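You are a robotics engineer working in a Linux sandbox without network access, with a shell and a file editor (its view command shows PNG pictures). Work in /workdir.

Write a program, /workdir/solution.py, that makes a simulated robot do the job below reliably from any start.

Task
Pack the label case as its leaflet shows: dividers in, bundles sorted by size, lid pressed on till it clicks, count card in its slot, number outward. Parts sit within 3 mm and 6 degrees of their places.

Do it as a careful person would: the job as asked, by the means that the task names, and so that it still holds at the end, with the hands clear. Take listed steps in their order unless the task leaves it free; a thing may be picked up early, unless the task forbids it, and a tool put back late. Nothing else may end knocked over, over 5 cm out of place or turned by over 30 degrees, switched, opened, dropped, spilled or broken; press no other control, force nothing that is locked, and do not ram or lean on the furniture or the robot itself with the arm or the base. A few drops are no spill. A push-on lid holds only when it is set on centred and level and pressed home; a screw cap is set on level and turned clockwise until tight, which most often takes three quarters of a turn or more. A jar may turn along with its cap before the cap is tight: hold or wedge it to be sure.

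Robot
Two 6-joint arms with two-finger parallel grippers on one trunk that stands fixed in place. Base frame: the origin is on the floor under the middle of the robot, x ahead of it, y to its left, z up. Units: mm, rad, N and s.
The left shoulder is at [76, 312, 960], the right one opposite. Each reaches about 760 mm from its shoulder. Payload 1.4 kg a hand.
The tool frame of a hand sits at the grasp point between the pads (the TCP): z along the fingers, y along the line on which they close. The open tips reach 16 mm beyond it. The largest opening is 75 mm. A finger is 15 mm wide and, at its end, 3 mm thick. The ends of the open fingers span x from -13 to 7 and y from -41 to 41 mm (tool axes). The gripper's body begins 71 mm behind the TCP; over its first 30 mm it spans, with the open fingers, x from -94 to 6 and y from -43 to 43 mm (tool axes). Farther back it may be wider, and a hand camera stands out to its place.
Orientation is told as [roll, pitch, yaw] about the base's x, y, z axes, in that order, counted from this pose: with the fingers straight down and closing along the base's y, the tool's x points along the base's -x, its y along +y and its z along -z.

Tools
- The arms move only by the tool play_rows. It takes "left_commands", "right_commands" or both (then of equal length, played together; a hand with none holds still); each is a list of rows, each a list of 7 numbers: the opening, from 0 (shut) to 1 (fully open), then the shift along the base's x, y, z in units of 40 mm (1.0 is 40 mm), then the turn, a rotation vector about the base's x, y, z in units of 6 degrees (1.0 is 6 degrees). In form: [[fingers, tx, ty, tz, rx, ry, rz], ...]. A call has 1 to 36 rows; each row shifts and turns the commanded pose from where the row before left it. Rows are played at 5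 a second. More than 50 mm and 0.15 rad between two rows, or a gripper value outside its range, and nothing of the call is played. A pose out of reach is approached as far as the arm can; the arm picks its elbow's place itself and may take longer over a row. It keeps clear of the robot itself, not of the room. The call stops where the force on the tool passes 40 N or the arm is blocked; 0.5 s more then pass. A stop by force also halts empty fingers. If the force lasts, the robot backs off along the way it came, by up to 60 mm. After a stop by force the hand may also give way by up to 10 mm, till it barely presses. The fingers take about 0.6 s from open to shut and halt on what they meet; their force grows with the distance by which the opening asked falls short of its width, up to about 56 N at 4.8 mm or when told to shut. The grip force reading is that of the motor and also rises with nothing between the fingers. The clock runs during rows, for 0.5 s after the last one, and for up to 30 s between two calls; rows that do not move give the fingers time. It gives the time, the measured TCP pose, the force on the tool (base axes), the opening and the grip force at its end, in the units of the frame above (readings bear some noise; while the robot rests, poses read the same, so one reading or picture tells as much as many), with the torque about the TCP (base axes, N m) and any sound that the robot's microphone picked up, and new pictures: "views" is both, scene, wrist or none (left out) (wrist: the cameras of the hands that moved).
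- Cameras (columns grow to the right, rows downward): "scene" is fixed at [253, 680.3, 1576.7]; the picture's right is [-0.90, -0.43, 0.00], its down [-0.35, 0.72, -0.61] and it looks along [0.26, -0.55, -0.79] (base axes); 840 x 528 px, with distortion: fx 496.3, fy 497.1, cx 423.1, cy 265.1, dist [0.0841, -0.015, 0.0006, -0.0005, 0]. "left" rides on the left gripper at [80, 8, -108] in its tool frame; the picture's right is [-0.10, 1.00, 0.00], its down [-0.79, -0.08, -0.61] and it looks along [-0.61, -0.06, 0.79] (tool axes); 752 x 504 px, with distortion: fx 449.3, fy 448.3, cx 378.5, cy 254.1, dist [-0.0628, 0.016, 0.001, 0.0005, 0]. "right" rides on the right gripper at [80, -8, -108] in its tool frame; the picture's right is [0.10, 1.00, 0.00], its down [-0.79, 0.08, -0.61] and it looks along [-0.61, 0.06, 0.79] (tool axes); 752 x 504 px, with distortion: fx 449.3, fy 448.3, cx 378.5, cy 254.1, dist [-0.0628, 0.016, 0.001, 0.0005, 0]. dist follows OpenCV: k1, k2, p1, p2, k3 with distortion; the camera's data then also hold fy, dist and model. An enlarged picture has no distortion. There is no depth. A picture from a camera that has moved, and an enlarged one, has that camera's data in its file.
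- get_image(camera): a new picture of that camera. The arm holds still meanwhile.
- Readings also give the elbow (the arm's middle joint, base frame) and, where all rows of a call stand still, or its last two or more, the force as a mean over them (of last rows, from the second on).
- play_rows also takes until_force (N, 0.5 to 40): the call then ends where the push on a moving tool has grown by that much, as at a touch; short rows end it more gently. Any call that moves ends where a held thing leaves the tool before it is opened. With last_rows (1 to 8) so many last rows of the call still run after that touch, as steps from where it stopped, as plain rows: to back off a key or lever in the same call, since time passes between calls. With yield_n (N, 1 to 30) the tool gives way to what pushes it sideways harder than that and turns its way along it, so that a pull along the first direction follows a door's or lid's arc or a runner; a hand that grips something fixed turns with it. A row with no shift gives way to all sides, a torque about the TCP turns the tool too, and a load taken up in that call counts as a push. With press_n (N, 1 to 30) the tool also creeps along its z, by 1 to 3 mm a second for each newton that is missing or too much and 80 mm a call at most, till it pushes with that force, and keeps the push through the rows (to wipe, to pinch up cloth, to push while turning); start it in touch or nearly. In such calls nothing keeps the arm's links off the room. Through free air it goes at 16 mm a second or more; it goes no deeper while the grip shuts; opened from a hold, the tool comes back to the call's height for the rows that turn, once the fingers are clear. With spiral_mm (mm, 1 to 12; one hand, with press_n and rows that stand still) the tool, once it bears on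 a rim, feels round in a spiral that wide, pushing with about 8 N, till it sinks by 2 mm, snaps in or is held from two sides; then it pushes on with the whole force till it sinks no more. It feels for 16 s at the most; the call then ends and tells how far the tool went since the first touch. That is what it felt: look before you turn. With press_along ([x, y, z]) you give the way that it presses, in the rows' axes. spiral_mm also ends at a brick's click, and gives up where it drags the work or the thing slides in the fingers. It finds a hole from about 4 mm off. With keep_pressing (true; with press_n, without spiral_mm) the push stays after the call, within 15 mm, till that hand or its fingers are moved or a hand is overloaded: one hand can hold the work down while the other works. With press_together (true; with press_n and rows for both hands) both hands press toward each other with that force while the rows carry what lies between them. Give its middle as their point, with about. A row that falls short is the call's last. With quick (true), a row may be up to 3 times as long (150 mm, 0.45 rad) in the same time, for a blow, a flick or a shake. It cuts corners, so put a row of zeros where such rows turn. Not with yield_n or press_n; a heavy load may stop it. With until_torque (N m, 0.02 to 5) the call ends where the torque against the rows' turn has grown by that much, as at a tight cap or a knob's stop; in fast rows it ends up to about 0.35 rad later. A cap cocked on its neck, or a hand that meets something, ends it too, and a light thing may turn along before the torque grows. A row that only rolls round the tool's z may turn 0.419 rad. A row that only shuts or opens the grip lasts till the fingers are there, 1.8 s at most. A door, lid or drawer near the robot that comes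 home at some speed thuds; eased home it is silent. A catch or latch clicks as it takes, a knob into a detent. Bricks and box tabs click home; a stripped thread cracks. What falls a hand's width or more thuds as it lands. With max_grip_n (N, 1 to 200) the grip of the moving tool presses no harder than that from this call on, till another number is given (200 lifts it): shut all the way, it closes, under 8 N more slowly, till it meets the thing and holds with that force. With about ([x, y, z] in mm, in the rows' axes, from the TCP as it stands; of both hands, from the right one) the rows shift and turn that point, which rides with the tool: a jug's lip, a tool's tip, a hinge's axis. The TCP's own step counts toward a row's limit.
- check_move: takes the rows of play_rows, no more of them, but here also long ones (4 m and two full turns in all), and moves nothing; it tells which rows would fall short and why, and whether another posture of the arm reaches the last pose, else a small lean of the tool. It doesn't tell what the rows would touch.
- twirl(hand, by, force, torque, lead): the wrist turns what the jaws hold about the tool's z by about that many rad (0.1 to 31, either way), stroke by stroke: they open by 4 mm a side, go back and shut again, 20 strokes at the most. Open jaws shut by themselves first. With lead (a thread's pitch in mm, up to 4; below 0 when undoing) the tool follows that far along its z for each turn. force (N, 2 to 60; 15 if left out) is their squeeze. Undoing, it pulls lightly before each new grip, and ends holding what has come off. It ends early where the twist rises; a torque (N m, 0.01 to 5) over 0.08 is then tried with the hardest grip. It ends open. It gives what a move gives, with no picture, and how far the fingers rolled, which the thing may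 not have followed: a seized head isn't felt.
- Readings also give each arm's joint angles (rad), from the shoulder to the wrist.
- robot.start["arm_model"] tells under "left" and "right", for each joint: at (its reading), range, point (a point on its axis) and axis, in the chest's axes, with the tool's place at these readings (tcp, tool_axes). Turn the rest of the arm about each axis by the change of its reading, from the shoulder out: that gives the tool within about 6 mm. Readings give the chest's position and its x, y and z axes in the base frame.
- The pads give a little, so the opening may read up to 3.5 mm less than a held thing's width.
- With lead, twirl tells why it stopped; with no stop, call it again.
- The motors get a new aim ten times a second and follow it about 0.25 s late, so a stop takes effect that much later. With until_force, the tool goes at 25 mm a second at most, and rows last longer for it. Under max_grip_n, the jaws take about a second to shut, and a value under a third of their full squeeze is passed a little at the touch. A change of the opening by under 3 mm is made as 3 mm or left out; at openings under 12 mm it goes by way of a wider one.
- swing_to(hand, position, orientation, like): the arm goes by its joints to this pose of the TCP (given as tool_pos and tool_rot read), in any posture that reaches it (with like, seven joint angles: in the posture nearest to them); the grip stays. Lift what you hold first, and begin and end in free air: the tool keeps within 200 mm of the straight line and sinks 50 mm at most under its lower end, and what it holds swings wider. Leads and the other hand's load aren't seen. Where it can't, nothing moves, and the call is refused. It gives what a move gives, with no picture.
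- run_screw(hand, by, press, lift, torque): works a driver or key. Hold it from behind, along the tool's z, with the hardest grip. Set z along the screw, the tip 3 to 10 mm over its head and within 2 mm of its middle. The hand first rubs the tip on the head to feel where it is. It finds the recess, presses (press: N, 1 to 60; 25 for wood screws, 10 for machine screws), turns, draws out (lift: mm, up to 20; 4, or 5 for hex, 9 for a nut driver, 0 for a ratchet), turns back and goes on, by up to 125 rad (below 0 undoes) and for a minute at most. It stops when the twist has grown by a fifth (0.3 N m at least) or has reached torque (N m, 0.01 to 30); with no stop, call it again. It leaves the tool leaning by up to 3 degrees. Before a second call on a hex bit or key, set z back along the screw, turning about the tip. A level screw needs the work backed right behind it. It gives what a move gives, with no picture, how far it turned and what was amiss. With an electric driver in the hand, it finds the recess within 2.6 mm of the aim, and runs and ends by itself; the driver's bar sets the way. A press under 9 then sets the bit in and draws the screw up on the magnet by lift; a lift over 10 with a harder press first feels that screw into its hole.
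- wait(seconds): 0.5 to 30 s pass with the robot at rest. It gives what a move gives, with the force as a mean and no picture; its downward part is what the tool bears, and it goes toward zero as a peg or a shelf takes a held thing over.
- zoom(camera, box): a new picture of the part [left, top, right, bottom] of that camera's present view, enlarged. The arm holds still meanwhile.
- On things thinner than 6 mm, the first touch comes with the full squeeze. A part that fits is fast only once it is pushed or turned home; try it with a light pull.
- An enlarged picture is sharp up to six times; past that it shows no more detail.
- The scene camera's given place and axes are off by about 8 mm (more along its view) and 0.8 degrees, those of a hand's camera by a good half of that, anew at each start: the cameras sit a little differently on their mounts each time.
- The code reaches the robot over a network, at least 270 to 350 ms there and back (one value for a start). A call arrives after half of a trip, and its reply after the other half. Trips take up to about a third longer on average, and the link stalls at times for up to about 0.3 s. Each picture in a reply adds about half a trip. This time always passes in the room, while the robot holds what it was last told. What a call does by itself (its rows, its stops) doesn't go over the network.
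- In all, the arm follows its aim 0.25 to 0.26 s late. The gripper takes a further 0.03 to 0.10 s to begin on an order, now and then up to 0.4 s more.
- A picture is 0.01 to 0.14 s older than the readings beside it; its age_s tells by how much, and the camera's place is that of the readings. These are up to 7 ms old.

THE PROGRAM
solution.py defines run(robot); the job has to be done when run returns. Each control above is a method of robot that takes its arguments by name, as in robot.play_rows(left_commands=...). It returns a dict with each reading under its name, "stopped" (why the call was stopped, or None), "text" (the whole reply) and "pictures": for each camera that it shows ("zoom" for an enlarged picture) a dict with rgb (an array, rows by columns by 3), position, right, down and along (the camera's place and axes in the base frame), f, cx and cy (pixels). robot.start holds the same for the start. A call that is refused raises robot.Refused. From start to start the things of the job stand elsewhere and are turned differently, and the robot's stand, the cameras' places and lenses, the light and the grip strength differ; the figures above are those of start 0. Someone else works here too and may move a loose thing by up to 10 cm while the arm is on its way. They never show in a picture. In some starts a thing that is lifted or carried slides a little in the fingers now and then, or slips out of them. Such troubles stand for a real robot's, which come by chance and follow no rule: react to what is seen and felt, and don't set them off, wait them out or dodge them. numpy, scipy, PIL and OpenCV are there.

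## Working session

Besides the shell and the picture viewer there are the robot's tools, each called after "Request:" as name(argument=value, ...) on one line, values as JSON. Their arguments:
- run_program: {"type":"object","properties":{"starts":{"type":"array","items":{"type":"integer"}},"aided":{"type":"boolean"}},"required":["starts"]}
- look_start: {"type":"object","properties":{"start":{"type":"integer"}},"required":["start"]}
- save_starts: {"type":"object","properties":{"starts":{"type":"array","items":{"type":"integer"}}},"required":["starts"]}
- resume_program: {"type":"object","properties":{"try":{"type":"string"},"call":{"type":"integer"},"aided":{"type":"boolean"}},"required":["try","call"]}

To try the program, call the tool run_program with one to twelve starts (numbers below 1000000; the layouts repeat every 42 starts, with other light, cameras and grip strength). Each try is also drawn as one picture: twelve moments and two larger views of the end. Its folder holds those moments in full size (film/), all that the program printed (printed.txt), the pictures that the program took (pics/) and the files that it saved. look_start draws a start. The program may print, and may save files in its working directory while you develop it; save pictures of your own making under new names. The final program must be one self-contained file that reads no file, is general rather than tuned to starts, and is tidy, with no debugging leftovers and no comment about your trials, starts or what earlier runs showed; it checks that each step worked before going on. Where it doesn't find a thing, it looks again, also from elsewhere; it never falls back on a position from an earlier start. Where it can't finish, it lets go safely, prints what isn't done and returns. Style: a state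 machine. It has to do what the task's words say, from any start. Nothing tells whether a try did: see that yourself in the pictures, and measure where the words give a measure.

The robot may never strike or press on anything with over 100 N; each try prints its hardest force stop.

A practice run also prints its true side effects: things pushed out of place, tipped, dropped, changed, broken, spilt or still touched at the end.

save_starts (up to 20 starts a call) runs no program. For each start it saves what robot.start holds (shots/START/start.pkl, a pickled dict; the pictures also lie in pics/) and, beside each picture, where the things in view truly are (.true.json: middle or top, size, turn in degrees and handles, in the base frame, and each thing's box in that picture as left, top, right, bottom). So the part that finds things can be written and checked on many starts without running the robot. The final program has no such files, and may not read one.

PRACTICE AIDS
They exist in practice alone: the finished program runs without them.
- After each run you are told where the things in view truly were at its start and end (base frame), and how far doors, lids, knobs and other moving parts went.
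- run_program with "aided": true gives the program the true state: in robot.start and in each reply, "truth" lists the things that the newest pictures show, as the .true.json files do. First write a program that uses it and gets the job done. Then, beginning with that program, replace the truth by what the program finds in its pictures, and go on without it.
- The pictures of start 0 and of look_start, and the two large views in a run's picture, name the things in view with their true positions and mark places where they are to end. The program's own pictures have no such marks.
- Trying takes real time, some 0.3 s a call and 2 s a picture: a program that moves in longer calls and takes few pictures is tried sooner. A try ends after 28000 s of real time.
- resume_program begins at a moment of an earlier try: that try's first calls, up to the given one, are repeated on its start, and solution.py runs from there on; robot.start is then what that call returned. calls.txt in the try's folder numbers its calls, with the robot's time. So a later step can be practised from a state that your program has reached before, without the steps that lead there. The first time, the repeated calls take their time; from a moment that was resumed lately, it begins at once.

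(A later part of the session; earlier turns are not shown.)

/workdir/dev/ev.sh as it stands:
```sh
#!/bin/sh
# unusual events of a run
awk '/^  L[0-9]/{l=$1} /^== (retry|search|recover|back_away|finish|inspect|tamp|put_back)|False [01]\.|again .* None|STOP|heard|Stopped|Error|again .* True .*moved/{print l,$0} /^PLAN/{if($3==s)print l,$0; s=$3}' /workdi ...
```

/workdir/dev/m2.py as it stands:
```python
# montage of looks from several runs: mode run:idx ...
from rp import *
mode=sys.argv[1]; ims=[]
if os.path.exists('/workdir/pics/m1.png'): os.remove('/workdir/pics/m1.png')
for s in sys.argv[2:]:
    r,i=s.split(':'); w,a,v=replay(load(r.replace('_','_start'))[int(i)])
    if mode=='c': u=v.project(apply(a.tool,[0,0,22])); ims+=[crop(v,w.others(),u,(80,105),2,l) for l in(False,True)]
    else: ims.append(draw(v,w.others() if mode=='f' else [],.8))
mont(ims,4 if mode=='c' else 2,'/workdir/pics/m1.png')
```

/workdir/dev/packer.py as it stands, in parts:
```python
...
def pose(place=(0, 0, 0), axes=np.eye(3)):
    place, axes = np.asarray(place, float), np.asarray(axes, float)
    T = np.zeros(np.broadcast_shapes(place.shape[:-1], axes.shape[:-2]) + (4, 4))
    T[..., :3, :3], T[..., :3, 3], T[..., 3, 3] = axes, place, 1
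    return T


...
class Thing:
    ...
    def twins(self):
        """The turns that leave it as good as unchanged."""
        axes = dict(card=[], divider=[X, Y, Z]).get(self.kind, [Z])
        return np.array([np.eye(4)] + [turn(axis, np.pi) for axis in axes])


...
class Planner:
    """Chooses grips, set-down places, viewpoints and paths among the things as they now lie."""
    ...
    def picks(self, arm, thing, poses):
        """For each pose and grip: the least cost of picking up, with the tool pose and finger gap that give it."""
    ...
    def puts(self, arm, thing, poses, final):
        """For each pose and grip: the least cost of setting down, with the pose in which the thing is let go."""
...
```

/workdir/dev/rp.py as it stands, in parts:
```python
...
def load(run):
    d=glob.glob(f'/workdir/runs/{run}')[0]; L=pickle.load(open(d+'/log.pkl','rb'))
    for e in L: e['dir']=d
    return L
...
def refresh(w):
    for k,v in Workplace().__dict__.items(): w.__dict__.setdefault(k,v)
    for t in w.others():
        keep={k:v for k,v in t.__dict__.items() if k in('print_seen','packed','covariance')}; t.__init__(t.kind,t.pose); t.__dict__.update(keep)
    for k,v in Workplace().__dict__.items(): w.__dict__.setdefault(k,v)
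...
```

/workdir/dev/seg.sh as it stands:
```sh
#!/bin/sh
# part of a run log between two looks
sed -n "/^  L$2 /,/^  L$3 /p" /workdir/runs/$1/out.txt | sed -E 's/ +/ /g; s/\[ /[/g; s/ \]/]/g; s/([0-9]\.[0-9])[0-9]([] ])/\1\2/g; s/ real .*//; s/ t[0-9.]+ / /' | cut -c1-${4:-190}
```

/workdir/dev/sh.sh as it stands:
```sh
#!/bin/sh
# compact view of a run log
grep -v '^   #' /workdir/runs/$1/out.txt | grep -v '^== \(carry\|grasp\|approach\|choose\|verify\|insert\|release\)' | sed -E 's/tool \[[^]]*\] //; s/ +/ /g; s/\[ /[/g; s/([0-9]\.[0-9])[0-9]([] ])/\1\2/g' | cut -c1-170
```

```bash
cd /workdir && for r in 86 63; do sh dev/sh.sh 021_start$r | grep -E '^(PLAN|== | again| new (div|lid|card))' | grep -v '== survey' | sed -E 's/ real.*//' | cut -c1-150 | head -16; echo; done;  sh dev/sh.sh 021_start113 | grep -E '^(PLAN|== | again| new)' | grep -v '== survey' | sed -E 's/ real.*//' | cut -c1-150 | head -34
```

```text
== locate #0
 new lid [-127.0 -0.1 12.2] [-0. -0. 0.] False ERR [0.6 -0.2 0.2]
 new card [-87.7 244.8 20. ] [-0. 0. 90.] True ERR [-0.1 -0.2 -0. ]
 new divider [-32.8 244.9 13. ] [0. -0. 90.] False ERR [-0.2 -0.1 0. ]
 new divider [22.2 244.9 13. ] [-0. -0. 90.] False ERR [-0.2 -0. 0. ]
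 again lid False 0.04/371 at [-127. 0.1 12.2] [-0. -0. -0.] moved [0. 0. 0.] [0. 0. 0.] ERR [-19.4 22.2 0.2]
== search #21
 new lid [-106.9 -22.4 12.1] [-0. -0. 1.] False ERR [0.6 -0.4 0.2]
== slide #31
== search #40
== search #42
== search #44
== search #46
== search #48
== search #50
== search #52

== locate #0
 new lid [-126.8 -0.2 12.1] [-0. -0. -0.] False ERR [0.8 -0.2 0.2]
 new card [-87.9 245.0 20. ] [-0. 0. 90.] True ERR [-0.3 0.1 -0. ]
 new divider [-33.0 245.2 13. ] [0. -0. 90.] False ERR [-0.4 0.2 0. ]
 new divider [21.8 245.1 13. ] [0. -0. 90.] False ERR [-0.6 0.2 0. ]
== identify #18
 again xxxl True 0.84/104 at [-282.3 44.6 3.9 ] [-90. -0. 86.] moved [0.1 -0.0 -0. ] [11.2 179.6 -0. ] ERR [0.2 0.7 -0.1]
PLAN step 0 divider at [-33. 245. 13.] left w 2.4 gap 7.0 pack cost 0.9 grip [0. -18. 0.] skew 0 target [-0. -20. 17.] [0. 0. 0.]
 again divider True 0.74/82 at [-32.4 245.0 13. ] [0. -0. 90.] moved [0.2 -0. 0. ] [0. 0.1 0.6] ERR [0.1 0.1 0. ]
 again divider True 0.52/48 at [-0.1 -21.2 17. ] [-0. -0. -0.] moved [0.5 0.0 0. ] [-0. -0. -0.2] ERR [0.4 -1.2 0. ]
PLAN step 1 divider at [22. 245. 13.] left w 2.4 gap 7.0 pack cost 1.1 grip [0. -15. 0.] skew 0 target [0. 77. 17.] [0. 0. 0.]
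 again divider False 0.19/48 at [22.0 245.0 13. ] [-0. 0. 90.] moved [0. 0. 0.] [0. 0. 0.] ERR [-0.4 0.1 0. ]
== search #52
 new divider [22.2 244.8 13. ] [0. -0. 90.] False ERR [-0.1 -0.2 0. ]
PLAN step 1 divider at [22. 245. 13.] left w 2.4 gap 7.0 pack cost 1.3 grip [0. -15. 0.] skew 0 target [0. 77. 17.] [0. 0. 0.]
 again divider False 0.13/77 at [22.2 244.8 13. ] [0. -0. 90.] moved [0. 0. 0.] [0. 0. 0.] ERR [-0.1 -0.2 0. ]

== locate #0
 new xxl [1.4 -250.8 11.9] [-0. -0. 41.] True ERR [0. 0.1 -0. ]
 new xl [-249.5 -296.7 12. ] [0. 0. 168.] True ERR [0. 0.3 0. ]
 new xxl [-252.6 -155.4 12. ] [-0. -0. 171.] True ERR [-0.1 0.5 0. ]
 new xxxl [-142.3 -211.7 12. ] [-0. -0. 169.] True ERR [0.3 0.3 -0. ]
 new red [-219.5 -34.3 12. ] [-0. -0. 177.] False ERR [0. 0.7 -0. ]
 new purple [-192.4 -377.9 2. ] [0. 0. 6.] False ERR [0.1 0.1 -0. ]
 new xl [-219.3 105.2 11.9] [0. 0. 5.] True ERR [0.2 0.2 -0. ]
 new xxxl [-225.3 -105.0 12.0] [-0. 0. 7.] True ERR [0.3 -0. 0. ]
 new xxxl [-199.2 35.1 12. ] [0. -0. -110.] True ERR [0.3 0.1 -0. ]
 new lid [-126.8 0.1 12.2] [0. -0. 0.] False ERR [0.8 0.1 0.2]
 new card [-89.2 243.6 20. ] [-0. 0. 88.] False ERR [-1.7 -1.4 -0. ]
 new divider [-31.9 245.2 13. ] [-0. 0. 90.] False ERR [0.6 0.3 -0. ]
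 new divider [22.9 245.2 13. ] [-0. -0. 90.] False ERR [0.6 0.2 -0. ]
 new xxl [-184.4 256.6 12. ] [-0. 0. 33.] True ERR [0.2 -0.3 -0. ]
 new xxxl [-265.7 172.2 8.4] [-3. 19. 170.] True ERR [0.9 0.2 -1.6]
 new cloth [-320.3 -51.1 10.1] [88. -3. 90.] False 
== identify #18
 again cloth None 0.00/0 at [-320.3 -51.1 10.1] [88. -3. 90.] moved [0. 0. 0.] [0. 0. 0.] 
 again cloth None 0.00/0 at [-320.3 -51.1 10.1] [88. -3. 90.] moved [0. 0. 0.] [0. 0. 0.] 
 again cloth False 0.15/80 at [-320.3 -51.1 10.1] [88. -3. 90.] moved [0. 0. 0.] [0. 0. 0.] 
PLAN step 0 divider at [-33. 245. 13.] left w 2.4 gap 7.0 pack cost 0.9 grip [0. -15. 0.] skew 0 target [0. -20. 17.] [0. 0. -0.]
 again divider True 0.73/74 at [-32.6 244.9 13. ] [0. -0. 91.] moved [0.0 0. 0. ] [0. 0. 0.3] ERR [-0.1 -0.1 0. ]
 again divider True 0.46/50 at [-1.4 -19.3 17. ] [-0. 0. 4.] moved [-0.5 1.2 0. ] [-0. 0. 4.1] ERR [0.2 0.7 0. ]
PLAN step 1 divider at [22. 245. 13.] left w 2.4 gap 7.0 pack cost 0.7 grip [0. 0. 0.] skew 0 target [0. 77. 17.] [0. 0. 0.]
 again divider True 0.54/74 at [22.4 250.9 13. ] [0. 0. 90.] moved [0.2 6.0 0. ] [-0. 0. -0.1] ERR [0.1 6. 0. ]
PLAN step 1 divider at [22. 251. 13.] left w 2.4 gap 7.0 pack cost 0.7 grip [0. 0. 0.] skew 0 target [0. 77. 17.] [0. 0. 0.]
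 again divider True 0.64/76 at [22.4 255.0 13. ] [-0. 0. 90.] moved [0.0 4.0 -0. ] [-0. -0. -0.2] ERR [0.1 10. 0. ]
== retry #69
== retry #81
== retry #99
== retry #110
== retry #123
== retry #136
```

```bash
cd /workdir && grep -B1 'again divider False' runs/021_start63/out.txt | grep '^  L' | head -2 | cut -c1-120; grep -B1 'again divider True 0.54/74' runs/021_start113/out.txt | grep '^  L' | cut -c1-120;  sh dev/sh.sh 021_start113 | grep -E '^(PLAN|== | again| new)' | sed -E 's/ real.*//' | cut -c1-150 | awk '/retry #136/{f=1} f' | head -24
```

```text
  L18 #52 tool [ 23.73 242.92  64.01] lag 0.7 case [-0.67 -1.05] 0.01 b0.16/567 c0.00/0
  L20 #56 tool [ 21.07 241.6   62.86] lag 4.2 case [-0.11 -0.46] 0.01 b0.19/533 c0.00/0
  L18 #54 tool [ 19.63 243.38  60.26] lag -1.2 case [-0.84 -0.36] -0.02 b0.80/611 c0.00/0
== retry #136
== retry #147
== retry #158
== put_back #159
== set_down #161
 again divider True 0.61/44 at [22.3 252.5 13. ] [-0. -0. 90.] moved [0.2 -2.0 -0. ] [0. -0. 0.2] ERR [-0. 8.5 -0. ]
PLAN step 1 divider at [22. 253. 13.] left w 2.4 gap 7.0 pack cost 0.8 grip [0. -12. 180.] skew 0 target [0. 77. 17.] [0. 0. 180.]
 again divider True 0.81/75 at [22.5 247.2 13.0] [-0. -0. 89.] moved [0.2 -5.3 0.0] [-0. -0.1 -0.2] ERR [0.2 3.2 0. ]
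== retry #192
 again divider True 0.52/54 at [-0.6 78.5 17.6] [4. -3. 2.] moved [0.4 1.3 0.6] [4.5 -2.6 2.4] ERR [-0.1 2.6 0.7]
== search #209
== search #211
== search #213
== search #215
== search #217
== search #219
== search #221
== search #223
== search #225
== search #227
== search #229
== search #231
== search #233
== search #235
```

```bash
cd /workdir && python3 dev/m2.py f 021_63:18 021_63:19 021_113:18 021_113:5; grep '^  L' runs/021_start63/out.txt | head -24 | sed -E 's/ +/ /g' | cut -c1-130
```

```text
 L0 #3 tool [-114.64 -125.38 152.44] lag 0.5 case [-0.41 -0.33] -0.08 s0.60/928 s0.60/928 s0.60/928 s0.90/798 s0.90/798 s0.90/798 
 L1 #5 tool [-129.62 -283.01 164.36] lag -0.7 case [-1.04 -0.22] 0.08 b0.83/128 c0.85/375
 L2 #7 tool [-256.75 -264.44 168.4 ] lag -0.1 case [-2.52 -1.38] -0.08 b0.81/206 c0.82/160
 L3 #9 tool [-281.85 -81.52 162.87] lag -0.0 case [-1.59 0.73] 0.43 b0.76/444 c0.82/460
 L4 #12 tool [-80.29 202.13 156.59] lag 0.1 case [-0.43 0.06] 0.14 s0.62/1111 s0.63/1111 s0.63/1111 b0.48/605 c0.79/507
 L5 #14 tool [-142.03 294.03 172.9 ] lag -0.1 case [-0.45 0.23] 0.12 b0.95/472 c0.86/290
 L6 #16 tool [-257.35 253.31 178.32] lag 0.5 case [-1.01 0.35] 0.15 b0.87/463 c0.73/290
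 L7 #18 tool [-251.44 75.27 180.03] lag 1.4 case [-1.87 0.35] -0.04 b0.93/338 c0.88/374
 L8 #20 tool [-320.05 46.22 107.38] lag 0.1 case [-0.43 0.42] 0.24 b0.94/229 c0.97/326
 L9 #22 tool [-33. 240.19 63.96] lag 0.5 case [-0.43 0.42] 0.24 b0.79/593 c0.00/0
 L10 #28 tool [ -8.05 -19.93 70.57] lag 1.2 case [-0.21 -1.57] 0.02 b1.00/59 c0.98/760 h0.48/62 h0.44/62 off [-4.47 2.08 32.61] [ 
 L11 #30 tool [ -5.02 -22.75 54.96] lag 0.1 case [-0.17 -1.8 ] 0.02 b1.00/55 c0.97/774 h0.59/64 h0.62/66 off [-1.52 -0.77 17.03] [
 L12 #32 tool [ -6.34 -21.74 51.75] lag -1.8 case [-0.17 -2.21] 0.02 b1.00/56 c0.97/787 h0.50/62 h0.51/63 off [-3.43 0.97 13.39] [
 L13 #34 tool [ -2.97 -22.89 57.66] lag 1.4 case [-0.16 -2.17] 0.03 b1.00/56 c0.97/749 h0.49/63 h0.48/64 off [ 0.58 -0.6 19.73] [-
 L14 #36 tool [ -5.6 -21.58 52.1 ] lag -1.3 case [-0.19 -2.56] 0.02 b1.00/56 c0.97/778 h0.47/62 h0.44/62 off [-2.27 1.34 14.11] [0
 L15 #38 tool [ -4.07 -22.62 55.83] lag 0.6 case [-0.23 -2.92] 0.02 b1.00/56 c0.97/758 h0.56/63 h0.55/62 off [-0.55 0.57 17.87] [-
 L16 #45 tool [ -4.05 -23.27 39.03] lag 0.8 case [-0.18 -2.98] 0.01 b1.00/52 c0.98/783 h0.40/40 h0.49/35 off [-0.84 0.08 0.82] [0.
 L17 #50 tool [-16.68 5.45 101.93] lag -0.4 case [-0.67 -1.05] 0.01 b1.00/92 c0.92/614
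 L18 #52 tool [ 23.73 242.92 64.01] lag 0.7 case [-0.67 -1.05] 0.01 b0.16/567 c0.00/0
 L19 #54 tool [-34.55 218.52 165.16] lag -1.3 case [-0.11 -0.46] 0.01 b0.56/495 c0.91/158
 L20 #56 tool [ 21.07 241.6 62.86] lag 4.2 case [-0.11 -0.46] 0.01 b0.19/533 c0.00/0
 L21 #58 tool [-38.16 284.83 164.75] lag 2.7 case [-0.39 -0.59] -0.07 b0.61/498 c0.91/628
 L22 #60 tool [ 25.33 243.71 68.73] lag 1.5 case [-0.39 -0.59] -0.07 b0.17/562 c0.00/0
 L23 #62 tool [-42.04 247.97 165.68] lag -1.1 case [-0.59 0.04] 0.04 b0.63/441 c0.84/349
```

View /workdir/pics/m1.png

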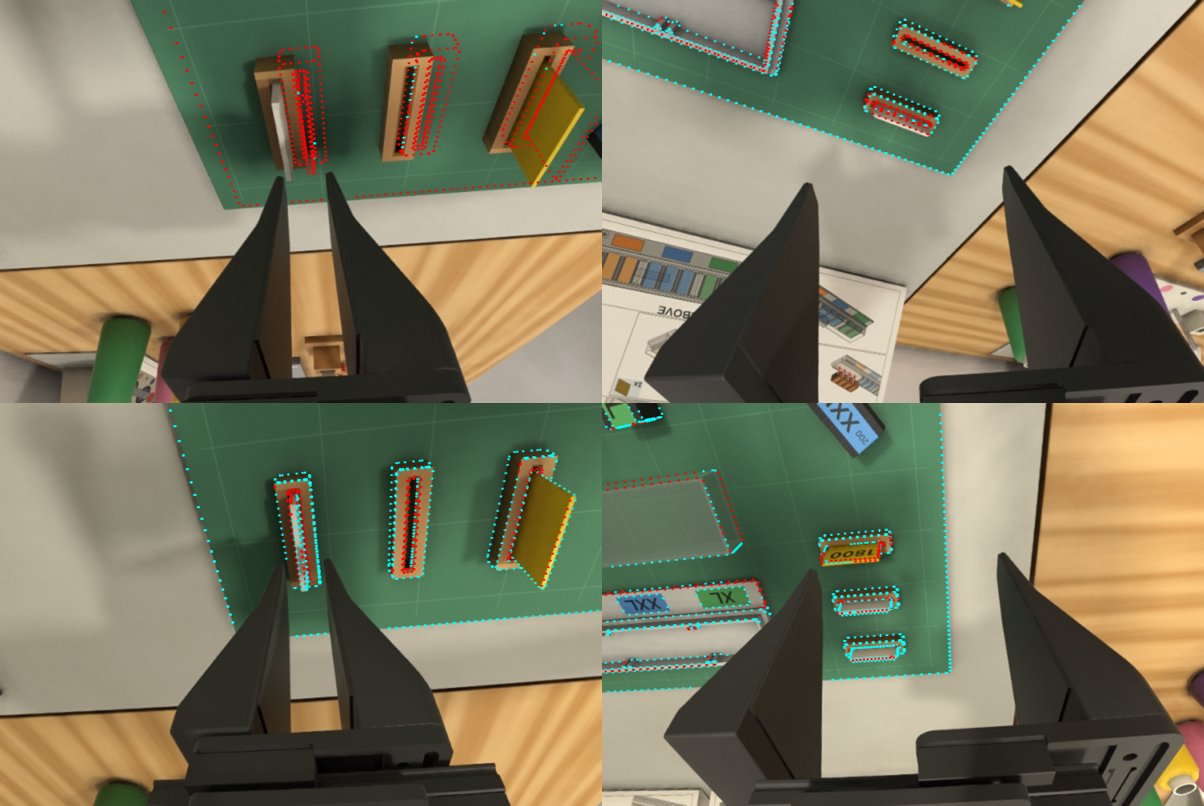

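```bash
cd /workdir/dev && python3 - <<'F'
from rp import *
L=load('021_start113'); w,a=pickle.loads(L[-1]['state']); refresh(w)
arms={}
for e in L: 
    _,x=pickle.loads(e['state']); arms[x.side]=x
arms=[arms['left'],arms['right']]
for t in w.things:
    if t.kind=='xl':
        P=Planner(w,arms,[t])
        for a in arms: print(t.middle,a.side,P.picks(a,t,t.pose[None])[0].min(),P.puts(a,t,w.case.pose@STEPS[2].goal@t.twins(),True)[0].min())
F
cd ..; grep -A14 'PLAN step 0' runs/021_start47/out.txt | grep '^   #' | sed -E 's/ +/ /g; s/\[ /[/g' | cut -c1-160; awk '/PLAN step 1 divider at \[-33/{f=1} /PLAN step 2/{exit} f' runs/021_start47/out.txt | sed -E 's/ +/ /g; s/\[ /[/g; s/([0-9]\.[0-9])[0-9]([] ])/\1\2/g; s/tool \[[^]]*\] //; s/case .* off/off/' | grep -v '^==' | cut -c1-130
```

```text
[-249.18 -297.34   12.  ] left 0.9889762513226236 inf
[-249.18 -297.34   12.  ] right 0.4795994840192714 inf
[-219.36  105.7    12.  ] left 0.4134465668303552 inf
[-219.36  105.7    12.  ] right 0.41071490926676135 inf
 #45 t111.4 l n22 g16 d [80.12 231.82 -74.83] w 16.6 0.0 F [-0.6, 0.2, 0.8] 
 #47 t113.6 l n2 g16 d [4.19 0.21 -8.54] w 16.6 0.1 F [5.7, -0.6, -1.6] 
 #48 t115.3 l n4 g16 d [7.36 0.21 -21.01] w 16.6 0.0 F [-1.5, 0.5, 1.8] {'until_force': 15} 
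 #49 t117.8 l n2 g0 d [0. 0. 0.] w 3.9 13.9 F [-4.1, 0.8, -0.3] {'max_grip_n': 12} 
 #50 t120.1 l n5 g0 d [-4.16 -0.29 16.47] w 2.3 8.4 F [0.6, -0.7, -0.8] 
 #51 t121.3 l n2 g0 d [0. 0. 0.] w 1.8 49.7 F [2.2, 0.0, 0.0] {'max_grip_n': 200} 
 #52 t125.2 l n15 g0 d [2.75 -255. 17.19] w 1.8 50.2 F [-0.8, 0.5, 0.1] 
PLAN step 1 divider at [-33. 245. 13.] left w 2.4 gap 7.0 pack cost 10.1 grip [0. -33. 0.] skew 20 target [-0. 77. 17.] [0. 0. -0.
 #106 t196.7 l n18 g16 d [24.7 -4.8 -21.4] w 17.9 0.0 F [0.4, 0.5, 1.2] 
 L29 #107 lag -1.2 case [-30.7 2.1] 1.5 b0.53/630 c0.00/0
 again divider True 0.91/54 at [-32.9 245.0 13.0] [-0. -0. 91.] moved [-0.0 0. 0. ] [0.1 -0. 0.8] ERR [2.7 -0.9 0. ]
 #108 t198.7 l n2 g16 d [0.7 2.0 -10.1] w 17.9 0.0 F [-3.8, -0.2, 0.2] 
 #109 t200.4 l n4 g16 d [7.2 0.3 -20.7] w 17.9 0.1 F [-1.8, 0.6, 0.1] {'until_force': 15} 
 #110 t202.2 l n2 g0 d [0. 0. 0.] w 3.9 18.5 F [-1.0, 0.6, 2.5] {'max_grip_n': 12} 
 #111 t204.0 l n5 g0 d [-5.4 0.3 17.1] w 3.4 15.6 F [3.4, 2.3, -10.8] 
 #112 t205.2 l n2 g0 d [0. 0. 0.] w 3.1 14.6 F [2.3, 1.6, -7.7] {'max_grip_n': 200} 
 #113 t209.1 l n15 g0 d [12.5 -160.8 31.9] w 2.3 10.6 F [-3.7, 0.6, -0.1] 
 L30 #114 lag -0.2 off [16.6 -1.2 41.7] [-0.4 -0.7 -0.4 ] slide [0.4 0.0 -0.0] 0.0 ERR [8.3 -2.5 -3.2]
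 #115 t212.1 l n8 g0 d [-17.5 1.0 -24.8] w 2.3 10.9 F [3.8, -0.5, -0.4] 
 L31 #116 lag -1.1 off [-0.3 -0.3 14.8] [-0.9 0.6 -1.0] slide [0.3 0.1 -0.0] 0.0 ERR [10.2 -6.7 -3.2]
 #117 t213.8 l n1 g0 d [-1.6 -0.9 0.6 ] w 2.3 10.8 F [7.4, -1.1, -1.0] 
 L32 #118 lag -1.2 off [-1.8 -2.0 15.6] [0.0 0.2 -0.4] slide [0.3 0.1 -0.0] 0.0 ERR [9.7 -6.5 -3.4]
 #119 t215.4 l n1 g0 d [0.2 0.8 -0.1] w 2.3 11.5 F [3.3, -0.1, -0.2] 
 L33 #120 lag -0.9 off [-1.9 -2.1 15.6] [0.0 0.2 -0.3] slide [0.3 0.0 -0.0] 0.0 ERR [9.7 -6.6 -3.3]
 #121 t217.1 l n1 g0 d [0.2 0.5 0.1] w 2.3 11.3 F [-0.2, -0.5, -0.5] 
 L34 #122 lag -0.8 off [-1.6 -2.1 15.9] [0.0 0.2 -0.4] slide [0.3 0.1 -0.0] 0.0 ERR [10. -6.5 -3.1]
 #123 t218.7 l n1 g0 d [0.3 0.9 -0.0] w 2.3 10.8 F [-1.7, 1.1, -0.9] 
 L35 #124 lag 0.0 off [-0.8 -2.3 16.8] [0.0 0.0 -0.4] slide [0.3 0.1 -0.0] 0.0 ERR [9.9 -6.6 -3.2]
 #125 t220.5 l n1 g0 d [0.0 1.4 -3.2] w 2.3 11.2 F [-0.8, 0.4, 0.3] 
 #126 t221.5 l n1 g0 d [-0.0 0.0 -3.2] w 2.3 10.8 F [3.3, -1.3, 0.5] 
 #127 t222.5 l n1 g0 d [-0.0 0.0 -3.2] w 2.3 10.8 F [0.8, 0.3, -0.8] 
 #128 t223.5 l n1 g0 d [-0.0 0.0 -3.2] w 2.3 11.0 F [1.2, -0.3, 6.5] 
 L36 #129 lag 3.7 off [-0.2 -0.6 8.8 ] [-0. -0.2 -0.2] slide [0.3 0.1 -0.0] 0.0 ERR [10.4 -6.9 -3.2]
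 #130 t225.8 l n4 g0 d [0.5 -0.3 18.5] w 2.3 10.7 F [-4.4, 0.5, -0.3] 
 #131 t227.4 l n4 g0 d [0.4 0.6 8.5] w 2.3 10.9 F [-0.7, -0.2, -0.7] 
 L37 #132 lag -0.9 off [-0.9 -0.5 29.3] [0.0 0.1 0.2] slide [0.3 0.0 -0.0] 0.0 ERR [9.9 -6.6 -2.6]
 #133 t229.7 l n4 g0 d [-1.9 0.5 -13.5] w 2.3 10.8 F [-0.8, -0.6, -0.3] 
 L38 #134 lag 1.3 off [-2.2 0.0 19.8] [0.0 0.0 -0.0] slide [0.3 0.1 -0.0] 0.0 ERR [9.6 -6.2 -3.2]
 #135 t231.4 l n1 g0 d [-0.4 -0.5 -1.6] w 2.3 11.5 F [0.6, 0.0, 0.3] 
 L39 #136 lag 0.9 off [-2.6 0.0 17.8] [-0.0 0.0 -0.0] slide [0.3 0.1 -0.0] 0.0 ERR [10.2 -6.2 -3.2]
 #137 t233.1 l n1 g0 d [0.1 -0.7 -3.2 ] w 2.3 10.5 F [1.9, -0.3, -0.9] 
 #138 t234.1 l n1 g0 d [-0.0 0.0 -3.2] w 2.3 10.8 F [3.2, -0.5, 0.4] 
 #139 t235.1 l n1 g0 d [-0.0 0.0 -3.1] w 2.3 10.5 F [3.5, -1.1, 0.8] 
 #140 t236.1 l n1 g0 d [-0.0 0.0 -3.1] w 2.3 10.3 F [1.6, 0.2, 0.3] 
 #141 t237.1 l n1 g0 d [-0.0 0.0 -3.1] w 2.3 11.0 F [-1.0, 0.3, 1.8] 
 L40 #142 lag 0.6 off [-2.0 -0.0 1.5] [-0.1 -0.1 -0.1] slide [0.3 0.0 -0.0] 0.0 ERR [9.6 -6.5 -3.4]
 #143 t239.2 l n2 g13 d [0. 0. 0.] w 13.5 0.1 F [1.3, -0.7, -0.6] 
 #144 t240.5 l n3 g13 d [0.2 0.0 14.6] w 13.5 0.1 F [1.8, -0.9, -0.1] 
 #145 t241.7 l n2 g13 d [1.0 0.1 33.8] w 13.5 0.1 F [-1.1, 0.2, -1.6] 
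 #146 t244.6 l n10 g75 d [-17.8 34.9 -2.6] w 74.9 0.1 F [-0.9, -0.5, -1.3] 
 L41 #147 lag -0.5 case [-31.2 3.7 ] 2.4 b0.97/71 c0.86/788
 again divider True 0.82/50 at [-33.1 79.7 17.0] [-0. 0. 1.] moved [1.4 -0.4 0.0] [-0. 0.1 -1.4] ERR [11.5 -4.2 0. ]
```

```bash
cd /workdir && for r in runs/019* runs/021*; do grep -A2 "max_grip_n': 12" $r/out.txt | grep '^   #' | sed -E 's/ +/ /g; s/\[ /[/g; s/ t[0-9.]+ . n[0-9]+ g0 d \[[^]]*\]//; s/\{.*//' | paste - - - | sed "s|^|${r##*t}|"; done | cut -c1-170; sh dev/ev.sh 021_start54 130 | head -60
```

```text
42 #79 w 45.6 9.0 F [3.7, 0.7, 0.2] 	 #80 w 45.6 8.6 F [3.4, -1.0, -1.3] 	
44 #101 w 45.4 15.5 F [0.1, -0.9, 1.2] 	 #102 w 45.4 15.6 F [-0.1, 0.3, -0.8] 	
67 #75 w 3.1 12.4 F [2.1, 0.4, 1.2] 	 #76 w 2.6 9.1 F [-5.5, 0.3, 0.2] 	 #77 w 2.4 9.1 F [-1.2, -0.1, -0.8] 
76 #45 w 3.1 12.6 F [1.2, -0.2, 1.1] 	 #46 w 2.5 9.2 F [4.6, 0.7, -1.8] 	 #47 w 2.5 9.4 F [2.6, 0.5, -1.3] 
47 #49 w 3.9 13.9 F [-4.1, 0.8, -0.3] 	 #50 w 2.3 8.4 F [0.6, -0.7, -0.8] 	 #51 w 1.8 49.7 F [2.2, 0.0, 0.0] 
47 #76 w 45.5 13.6 F [0.9, -0.6, 0.7] 	 #77 w 45.5 13.2 F [8.6, 0.2, -1.6] 	 #110 w 3.9 18.5 F [-1.0, 0.6, 2.5] 
47 #111 w 3.4 15.6 F [3.4, 2.3, -10.8] 	 #112 w 3.1 14.6 F [2.3, 1.6, -7.7] 	
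54 #65 w 3.4 14.1 F [-4.9, -1.1, 2.0] 	 #66 w 2.4 9.9 F [0.8, -0.1, -3.9] 	 #67 w 1.9 52.7 F [1.0, -0.5, -0.2] 
54 #115 w 45.4 13.0 F [0.8, -0.8, 1.1] 	 #116 w 45.4 12.9 F [1.2, 0.5, -2.1] 	 #181 w 3.6 18.2 F [1.6, 1.5, 0.7] 
54 #182 w 2.6 13.1 F [1.7, 0.1, -4.2] 	 #183 w 1.9 53.6 F [0.1, 0.4, -3.7] 	
74 #101 w 3.0 14.2 F [3.4, 0.2, 0.7] 	 #102 w 2.5 11.0 F [5.0, -0.7, -0.9] 	 #103 w 1.8 49.7 F [-0.3, 0.7, 0.1] 
L11 PLAN step 0 divider at [-32 246 13] left w 2 gap 7 pack cost 11 grip [0 -36 0] skew 20
L12 == back_away #56 
L12 PLAN step 0 divider at [-33 246 13] left w 2 gap 7 relay cost 16 grip [0 -27 180] skew 20
L19 PLAN step 0 divider at [-55 112 17] left w 2 gap 7 pack cost 2 grip [0 -36 180] skew 0
L31 == retry #128 
L37 == retry #141 
L41 == retry #154 
L46 PLAN step 1 divider at [-33 245 13] left w 2 gap 7 pack cost 10 grip [0 -30 180] skew 20
L56 == retry #215 
L57 == retry #218 
L58 == retry #221 
L59 == retry #224 
L60 == retry #227 
L61 == retry #230 
L62 == retry #233 
L63 == retry #236 
L63 == put_back #237 
L67 PLAN step 2 xl at [-258 104 6] left w 27 gap 7 pack cost 3 grip [0 -33 0] skew 0
L68 again xl False 0.13/150 at [-258 104 5] [2 3 37] ERR [-0 4 -6]
L68 == search #251 
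L69 PLAN step 2 xl at [-243 -232 12] left w 27 gap 7 pack cost 2 grip [0 -33 180] skew 0
L70 PLAN step 2 xl at [-244 99 12] left w 27 gap 7 pack cost 2 grip [0 -33 0] skew 0
L78 PLAN step 3 xl at [-244 -234 12] left w 27 gap 7 pack cost 2 grip [0 -36 180] skew 0
L107 PLAN step 5 xxl at [-205 -226 12] left w 27 gap 7 pack cost 2 grip [0 -36 0] skew 0
L120 PLAN step 6 xxl at [-288 -161 4] left w 44 gap 3 relay cost 8 grip [0 40 -90] skew 0
L121 PLAN step 6 xxl at [-275 -166 4] left w 44 gap 3 relay cost 8 grip [0 40 -90] skew 0
L126 PLAN step 6 xxl at [-193 253 12] left w 27 gap 7 pack cost 3 grip [0 -36 0] skew 0
L127 PLAN step 6 xxl at [-183 255 12] left w 27 gap 7 pack cost 3 grip [0 -33 0] skew 0
L171 PLAN step 10 xxxl at [-262 -103 11] right w 27 gap 7 relay cost 6 grip [0 12 180] skew 0
L177 PLAN step 10 xxxl at [-136 -247 12] right w 27 gap 7 pack cost 2 grip [0 -33 0] skew 0
L187 == retry #600 
L213 #667 t1055 l n15 g0 d [0 0 0] w 55 53  {'press_n': 26, 'press_along': [0, 0, -1]} EXTRA {'heard': 'snap'}
L226 PLAN step 12 card at [-55 -114 24] right w 2 gap 7 pack cost 7 grip [0 -54 0] skew 6
L234 == retry #754 
L241 == retry #772 
L248 == retry #790 
L255 == retry #810 
L262 == retry #827 
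L269 == retry #846 
L276 == retry #866 
L283 == retry #889 
L283 == put_back #890 
L284 == retry #892 
L285 == retry #895 
L286 == retry #898 
L287 == retry #901 
L289 == retry #906 
L295 == retry #919 
L299 == retry #928 
L300 == retry #931 
L301 PLAN step 12 card at [-73 -118 20] right w 2 gap 7 pack cost 5 grip [0 39 180] skew 0
L309 == retry #960 
L317 == finish #985 
```

```bash
cd /workdir && sh dev/seg.sh 021_start54 11 13 150 | grep -v '^==' | head -12; echo; sh dev/seg.sh 021_start54 54 58 170 | grep -v '^=='; echo;  sh dev/seg.sh 021_start54 218 231 190 | grep -v '^==\|^ #'
```

```text
 L11 #48 tool [-157.6 37.1 139.7] lag -0.4 case [-54.1 35.6] 0.5 b0.77/283 c0.92/756
PLAN step 0 divider at [-32. 246. 13.] left w 2.4 gap 7.0 pack cost 11.3 grip [0. -36. 0.] skew 20 target [0. -20. 17.] [0. 0. 0.]
 #49 l n16 g16 d [114.1 199.6 -80.8] w 16.6 0.0 F [-5.8, 0.7, 1.3] 
 L12 #50 tool [-50.6 241.7 62.1] lag 1.2 case [-54.1 35.6] 0.5 b0.76/522 c0.00/0
 again divider True 0.92/60 at [-32.6 246.1 13.0] [0. -0. 91.] moved [-0.2 0. 0.0] [0.2 0. 2.] ERR [-0.1 1.2 0.]
 #51 l n2 g16 d [3.9 -0.1 -7.6] w 16.6 0.0 F [-4.9, 1.3, 1.0] 
 #52 l n1 g16 d [0.7 -0.1 0.5] w 16.6 0.1 F [4.1, -1.5, 0.0] 
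 #53 l n4 g16 d [5.3 0.2 -20.1] w 16.6 0.3 F [1.9, -1.1, 3.5] {'until_force': 15} 
 #54 l n1 g16 d [-0.0 -0.0 -1.2] w 16.6 0.8 F [-0.8, 0.6, 3.4] {'until_force': 15} 
 #55 l n1 g16 d [-0.3 -0.3 -1.1] w 16.6 0.2 F [-2.3, 0.2, 0.5] {'until_force': 15} 
 #56 l n1 g16 d [-0.2 0.1 -0.2] w 16.6 0.1 F [-3.0, 0.6, -0.7] {'until_force': 15} 
 #57 l n4 g16 d [-9.8 -0.1 28.2] w 16.6 0.1 F [-1.2, 0.4, -2.2] 

 L54 #211 tool [-59.1 133.0 69.4] lag 1.0 case [-54.0 35.3] 0.5 b0.52/360 c0.98/404 h0.58/135 h0.89/139 off [-0.1 0.6 30.3] [-1.9 -7.2 -0.1] slide [1.1 -0.2 1.1] -7.5 ERR
 #212 l n5 g0 d [-16.2 4.7 2.1] w 26.9 31.2 F [4.2, 0.1, 0.0] 
 L55 #213 tool [-77.4 138.2 65.4] lag -1.2 case [-63.8 37.1] 0.5 b0.03/462 c0.23/491 c0.73/482 c0.08/393 c0.13/625 h0.86/139 h0.86/139 off [-11.7 4.8 26.0] [-0.1 0.3 -0.1
 #214 l n1 g0 d [-0.6 -0.0 1.8] w 26.9 31.7 F [2.7, -0.9, -2.1] 
 L56 #215 tool [-81.6 139.4 66.6] lag -1.6 case [-54.1 35.1] 0.5 b0.57/462 c0.23/465 c0.70/576 c0.09/421 c0.07/441 h0.80/139 h0.82/139 off [-25.6 8.1 27.2] [-0.0 0.4 -0.1
 #216 l n3 g0 d [-3.1 0.4 13.6] w 26.9 31.6 F [5.6, -1.8, -0.5] 
 #217 l n5 g0 d [3.8 -3.5 -13.7] w 26.9 31.6 F [0.9, 0.1, -0.1] 
 L57 #218 tool [-81.8 137.0 71.2] lag -0.7 case [-53.3 35.3] 0.7 b0.57/459 c0.88/541 h0.84/139 h0.86/139 off [-26.0 5.6 31.8] [0.0 -0.3 -0.2] slide [1.1 -0.3 1.1] -7.5 ER
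 #219 l n3 g0 d [-5.4 1.1 14.5] w 26.9 32.1 F [-5.8, 1.1, -1.7] 
 #220 l n5 g0 d [2.2 -0.6 -18.6] w 26.9 31.1 F [5.2, -1.0, -1.4] 
 L58 #221 tool [-82.5 136.2 66.0] lag -1.5 case [-53.8 35.4] 0.5 b0.57/453 c0.89/522 h0.86/139 h0.84/139 off [-26.8 4.5 26.6] [-0.1 0.3 0.1] slide [1.1 -0.3 1.1] -7.5 ERR

 L218 #697 tool [-176.7 -51.9 81.0] lag 0.7 case [-86.5 38.8] -19.1 b1.00/96 c0.52/260 h0.50/32 h0.48/33 off [-1.6 0.8 33.5] [-0.2 -0.2 -0.1] slide [-1.0 0.1 0.8] -0.3 ERR [9.1 -2.2 0.5]
 L219 #699 tool [-174.7 -53.3 63.8] lag 0.9 case [-86.3 39.0] -19.1 b1.00/89 c0.72/231 h0.50/32 h0.53/32 off [0.2 -0.7 16.2] [-0.1 -0.2 0.0] slide [-1.0 0.1 0.8] -0.3 ERR [8.1 -2.5 0.2]
 L220 #701 tool [-174.7 -53.2 63.7] lag 1.0 case [-86.3 39.1] -19.1 b1.00/89 c0.72/231 h0.50/32 h0.50/32 off [0.2 -0.7 16.2] [-0.2 -0.2 0.0] slide [-1.0 0.1 0.8] -0.3 ERR [8.2 -2.5 0.2]
 L221 #703 tool [-175.5 -52.8 61.7] lag -0.4 case [-86.3 38.9] -19.1 b1.00/87 c0.74/219 h0.84/32 h0.78/32 off [-0.5 -0.2 14.2] [-0.1 -0.2 0.0] slide [-1.1 0.1 0.8] -0.3 ERR [8.4 -2. 0.2]
 L222 #709 tool [-175.1 -52.9 48.7] lag -0.2 case [-86.2 38.9] -19.1 b1.00/83 c0.77/222 h0.74/23 h0.78/23 off [-0.3 -0.3 1.1] [-0.2 -0.2 0.0] slide [-1.0 0.1 0.8] -0.3 ERR [8.7 -2.2 1.1]
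 L223 #714 tool [-202.2 -43.9 105.2] lag 0.2 case [-88.6 36.6] -18.6 b1.00/90 c0.88/298
 again card True 0.60/42 at [-175.9 -56.4 23.9] [-0. -0. 72.] moved [-2.2 0.9 -0.0] [-0. -0.1 0.2] ERR [6.6 -4.4 -0.]
 L224 #716 tool [-100.0 40.3 85.2] lag -0.2 case [-88.6 36.6] -18.6 b0.80/69 c0.00/0
 L225 #726 tool [-105.6 29.4 132.3] lag 0.4 case [-0.8 -1.1] -0.7 b0.95/84 c0.77/305
 L226 #728 tool [-107.1 30.2 124.4] lag 1.5 case [-0.7 -1.5] -0.7 b0.82/79 c0.80/324
 again lid True 0.64/180 at [0.0 -2.1 20.1] [-1. 0. -2.] moved [0.8 -0.9 -0.0] [-0.4 0.4 -0.6] ERR [9.6 -9.2 -0.8]
 again card True 0.71/42 at [-54.7 -114.3 24.] [-0. -0. 91.] moved [0.5 2.6 0.0] [0. 0.1 1.5] ERR [2.9 -4.4 -0.]
PLAN step 12 card at [-55. -114. 24.] right w 2.0 gap 7.0 pack cost 7.1 grip [0. -54. 0.] skew 6 target [-52. -116. 24.] [-4. 0. 90.]
 L227 #731 tool [-59.0 -123.7 76.0] lag 1.5 case [1.9 0.9] -0.8 b0.53/233 c0.66/200
 again card True 0.74/50 at [-50.0 -111.6 23.9] [0. -0. 89.] moved [2.2 0.0 -0.0] [-0.1 0.2 -1.5] ERR [7.6 -1.7 -0.]
 L228 #737 tool [-55.6 -122.0 79.2] lag 2.8 case [4.1 3.9] -0.4 b0.50/218 c0.64/157 h0.97/34 h0.97/35 off [-5.1 -1.7 35.0] [0.0 -0.4 -0.0] slide [-0.3 -0.0 -0.6] 0.0 ERR [9.6 -2.7 1.]
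 L229 #739 tool [-54.0 -119.4 62.2] lag 1.9 case [3.5 4.8] -0.4 b0.63/120 c0.73/281 h0.97/34 h0.97/34 off [-3.0 0.0 18.1] [0.0 -0.3 -0.0] slide [-0.4 -0.0 -0.7] 0.0 ERR [9.2 -1. 0.1]
 L230 #741 tool [-56.1 -119.3 59.0] lag -0.8 case [3.4 3.6] -0.4 b0.66/118 c0.77/287 h0.97/34 h0.97/34 off [-5.2 1.1 14.8] [-0.0 0.2 -0.1] slide [-0.3 -0.0 -0.7] 0.0 ERR [8.9 -0. 0.8]
 L231 #743 tool [-55.1 -120.9 63.0] lag 2.0 case [3.3 3.6] -0.5 b0.67/121 c0.74/279 h1.00/34 h1.00/34 off [-3.8 -0.4 18.9] [0.0 -0.2 -0.0] slide [-0.3 -0.0 -0.7] 0.0 ERR [9.1 -1.6 0.9]
```

```bash
cd /workdir && for r in 021_start54 021_start74 019_start42 019_start67; do grep -E '^  again .* True|^== slide|press_n.: 26' runs/$r/out.txt | sed -E 's/.*again ([a-z]+).*ERR \[ *([-0-9.]+) +([-0-9.]+).*/\2,\3/; s/== slide.*/SLIDE/; s/.*press_n.*/PRESS/' | cut -c1-12 | tr '\n' ' '; echo; echo; done; sh dev/seg.sh 021_start54 213 217 150 | head -24
```

```text
1.8,0.1 SLIDE SLIDE -0.1,1.2 0.3,1.2 5.1,-2.3 6.3,-2.2 6.,-2.7 6.9,-3. 7.1,-2.2 7.2,-2.2 10.5,-7.1 13.2,-1.9 -0.5,4.2 3.6,-2.5 13.9,-1.9 13.4,-6.4 2.9,-2.1 3.,-2.2 14.7,-6.2 19.,-0.5 12.3,-6.3 4.9,-2.1 2.4,-2.6 2.2,-3.7 10.9,-7.8 -5.4,-4.8 7.9,-9.9 7.8,-8.8 6.3,-4.2 16.5,-2.1 17.1,-2. 11.,-6.2 15.1,-3.6 8.7,-2.2 11.4,-7.1 8.4,-3.1 1.3,-3.8 8.1,0.6 7.9,0.8 7.2,0.5 1.8,-2.9 2.1,-4. 7.,-2.5 7.2,-4. 11.6,-7.3 13.8,-6.2 13.8,-6.1 15.1,-6.5 12.8,-6.8 11.8,-6.4 10.7,-6.4 9.2,-7. 8.6,-7. 6.9,-7.7 6.6,-6.8 9.6,-6.5 PRESS 9.7,-7.2 SLIDE 16.7,-5.1 6.6,-4.4 SLIDE 9.6,-9.2 2.9,-4.4 7.6,-1.7 6.1,-5. 7.,-5. 4.4,-5.6 

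1.,-0.5 SLIDE SLIDE -0.,-0.3 0.5,-0.2 0.4,-0.5 0.7,-0.5 0.,0. 3.2,-1.5 2.9,-0.7 2.6,-1.2 3.5,-1.5 3.1,-1.3 0.6,-2.2 2.5,-2.1 3.1,-0.4 2.,-1.6 3.3,-0.4 2.2,-1.2 3.2,-0.3 1.9,-1.1 0.8,-1. 2.4,-0.9 1.4,-0.9 1.9,-1.1 2.2,-0.8 1.2,0.1 3.4,-0.4 3.2,-1.7 2.4,-2.1 3.1,-1.4 2.5,-2. 1.8,-1.9 2.,-2. 1.5,-1.3 2.2,-1.5 1.7,-1.5 1.2,-1.4 2.5,-1.6 PRESS 2.,-2.2 SLIDE 3.,-1.3 0.3,-1.8 SLIDE 1.9,-2. -0.7,0.1 

2.7,-0. SLIDE SLIDE -0.5,0. 1.7,-0.6 -0.1,-0.1 -0.9,-2.2 -0.8,-0.5 0.1,-0.7 -0.2,-1. -0.7,-1. 0.9,-0.8 0.1,-0.4 0.4,-0.1 -0.4,-0.7 0.1,-0.2 0.5,-0.4 0.7,0.3 0.3,0.9 0.4,0. -0.1,-0.4 1.2,-0. -0.2,0.1 -0.4,-0.4 -0.1,0.1 0.7,1.8 0.1,1. 0.1,1.8 0.9,-0.1 0.3,-0.6 -0.3,-0.5 -0.6,-0.4 -0.4,-0.5 -0.5,-0.7 0.2,0.1 -0.1,-0. 0.3,0.2 0.2,0.1 -0.2,0.1 0.8,-0.5 PRESS 0.9,-0.5 SLIDE -0.1,0. 0.1,-0.7 SLIDE -0.1,0.2 -0.1,0.1 

1.9,0.5 SLIDE SLIDE -0.3,-0.3 1.2,-1.4 -0.,0.1 1.3,-0.4 0.3,0.2 0.5,-0.7 2.3,-0.5 1.6,-0.4 0.3,0.4 0.2,1. -0.,-0.5 -0.2,-0.5 0.4,-0.6 1.,0.9 0.7,0.2 0.6,0.1 0.3,-0. 0.1,-0. 0.7,0.4 0.2,0.3 -0.2,0.8 0.1,0.4 0.,1.1 0.8,0.1 -0.3,1.2 0.2,0.4 0.7,1.8 1.3,0.1 1.1,1. 0.1,-0.4 0.2,-0.2 -0.4,-0.1 -0.4,-0.1 -0.5,-0. -0.2,0.2 0.2,0.5 -0.2,0.5 0.6,0.6 0.2,-0.8 PRESS -0.1,-0.2 SLIDE -0.1,-0.1 0.2,-0.2 SLIDE 0.2,0.5 0.4,0.6 

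 L213 #666 tool [-63.7 37.9 63.0] lag 4.7 case [-55.0 37.0] 0.7 b0.95/61 c0.87/373 h0.44/140 h0.56/274 off [-2.7 1.0 4.2] [-0.4 2.3 -0.6] slide [1.5 0
== press #666
 #667 l n15 g0 d [0. 0. 0.] w 55.2 53.1 F [-12.9, 1.6, 24.8] {'press_n': 26, 'press_along': [0, 0, -1]} EXTRA {'heard': 'snap'}
 #668 l n12 g0 d [0. 0. 0.] w 55.2 52.7 F [0.4, -1.0, 3.0] {'press_n': 1, 'press_along': [0, 0, -1]} 
== release #668
 #669 l n2 g61 d [0. 0. 0.] w 61.2 0.0 F [0.9, 0.0, 1.0] 
 #670 l n3 g61 d [-1.9 -1.0 12.6] w 61.2 0.1 F [-5.4, 2.5, 0.0] 
 #671 l n2 g61 d [1.4 0.7 34.7] w 61.2 0.1 F [-5.5, 1.3, 0.2] 
== verify #671
 L214 #672 tool [-64.4 34.1 99.5] lag -0.8 case [-52.8 36.4] 0.4 b0.93/90 c0.89/120
 again lid True 0.78/216 at [-52.9 36.7 20.1] [-0. -0. -0.] moved [-0.0 0.3 -0.0] [-0.2 -0.4 -0.6] ERR [9.7 -7.2 -0.8]
== choose #672
== approach #672
 #673 l n4 g70 d [5.5 1.8 -11.1] w 70.1 0.1 F [-3.7, 1.4, -1.0] 
 L215 #674 tool [-60.2 36.4 93.] lag 2.4 case [-52.8 36.4] 0.4 b0.92/96 c0.00/0
== grasp #674
 #675 l n2 g70 d [-0.4 -0.1 -9.6] w 70.1 0.1 F [-2.2, 0.5, 0.0] 
 #676 l n4 g70 d [-0.6 0.1 -22.2] w 70.1 0.1 F [-0.8, -1.1, 0.9] {'until_force': 15} 
 #677 l n2 g0 d [0. 0. 0.] w 55.2 52.9 F [-1.2, -0.6, 0.2] {'max_grip_n': 200} 
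== slide #677
 #678 l n7 g0 d [-38.7 -2.3 0.3] w 55.2 52.7 F [2.9, -0.8, -1.0] 
 #679 l n1 g0 d [-0.4 -0.8 -0.1] w 55.2 52.8 F [-1.6, 1.9, 0.3] 
 #680 l n1 g0 d [-0.4 -0.6 -0.1] w 55.2 52.9 F [3.0, 0.0, 0.9] 
 #681 l n1 g0 d [-0.5 -0.5 -0.1] w 55.2 52.8 F [-1.3, 2.2, 0.5] 
```

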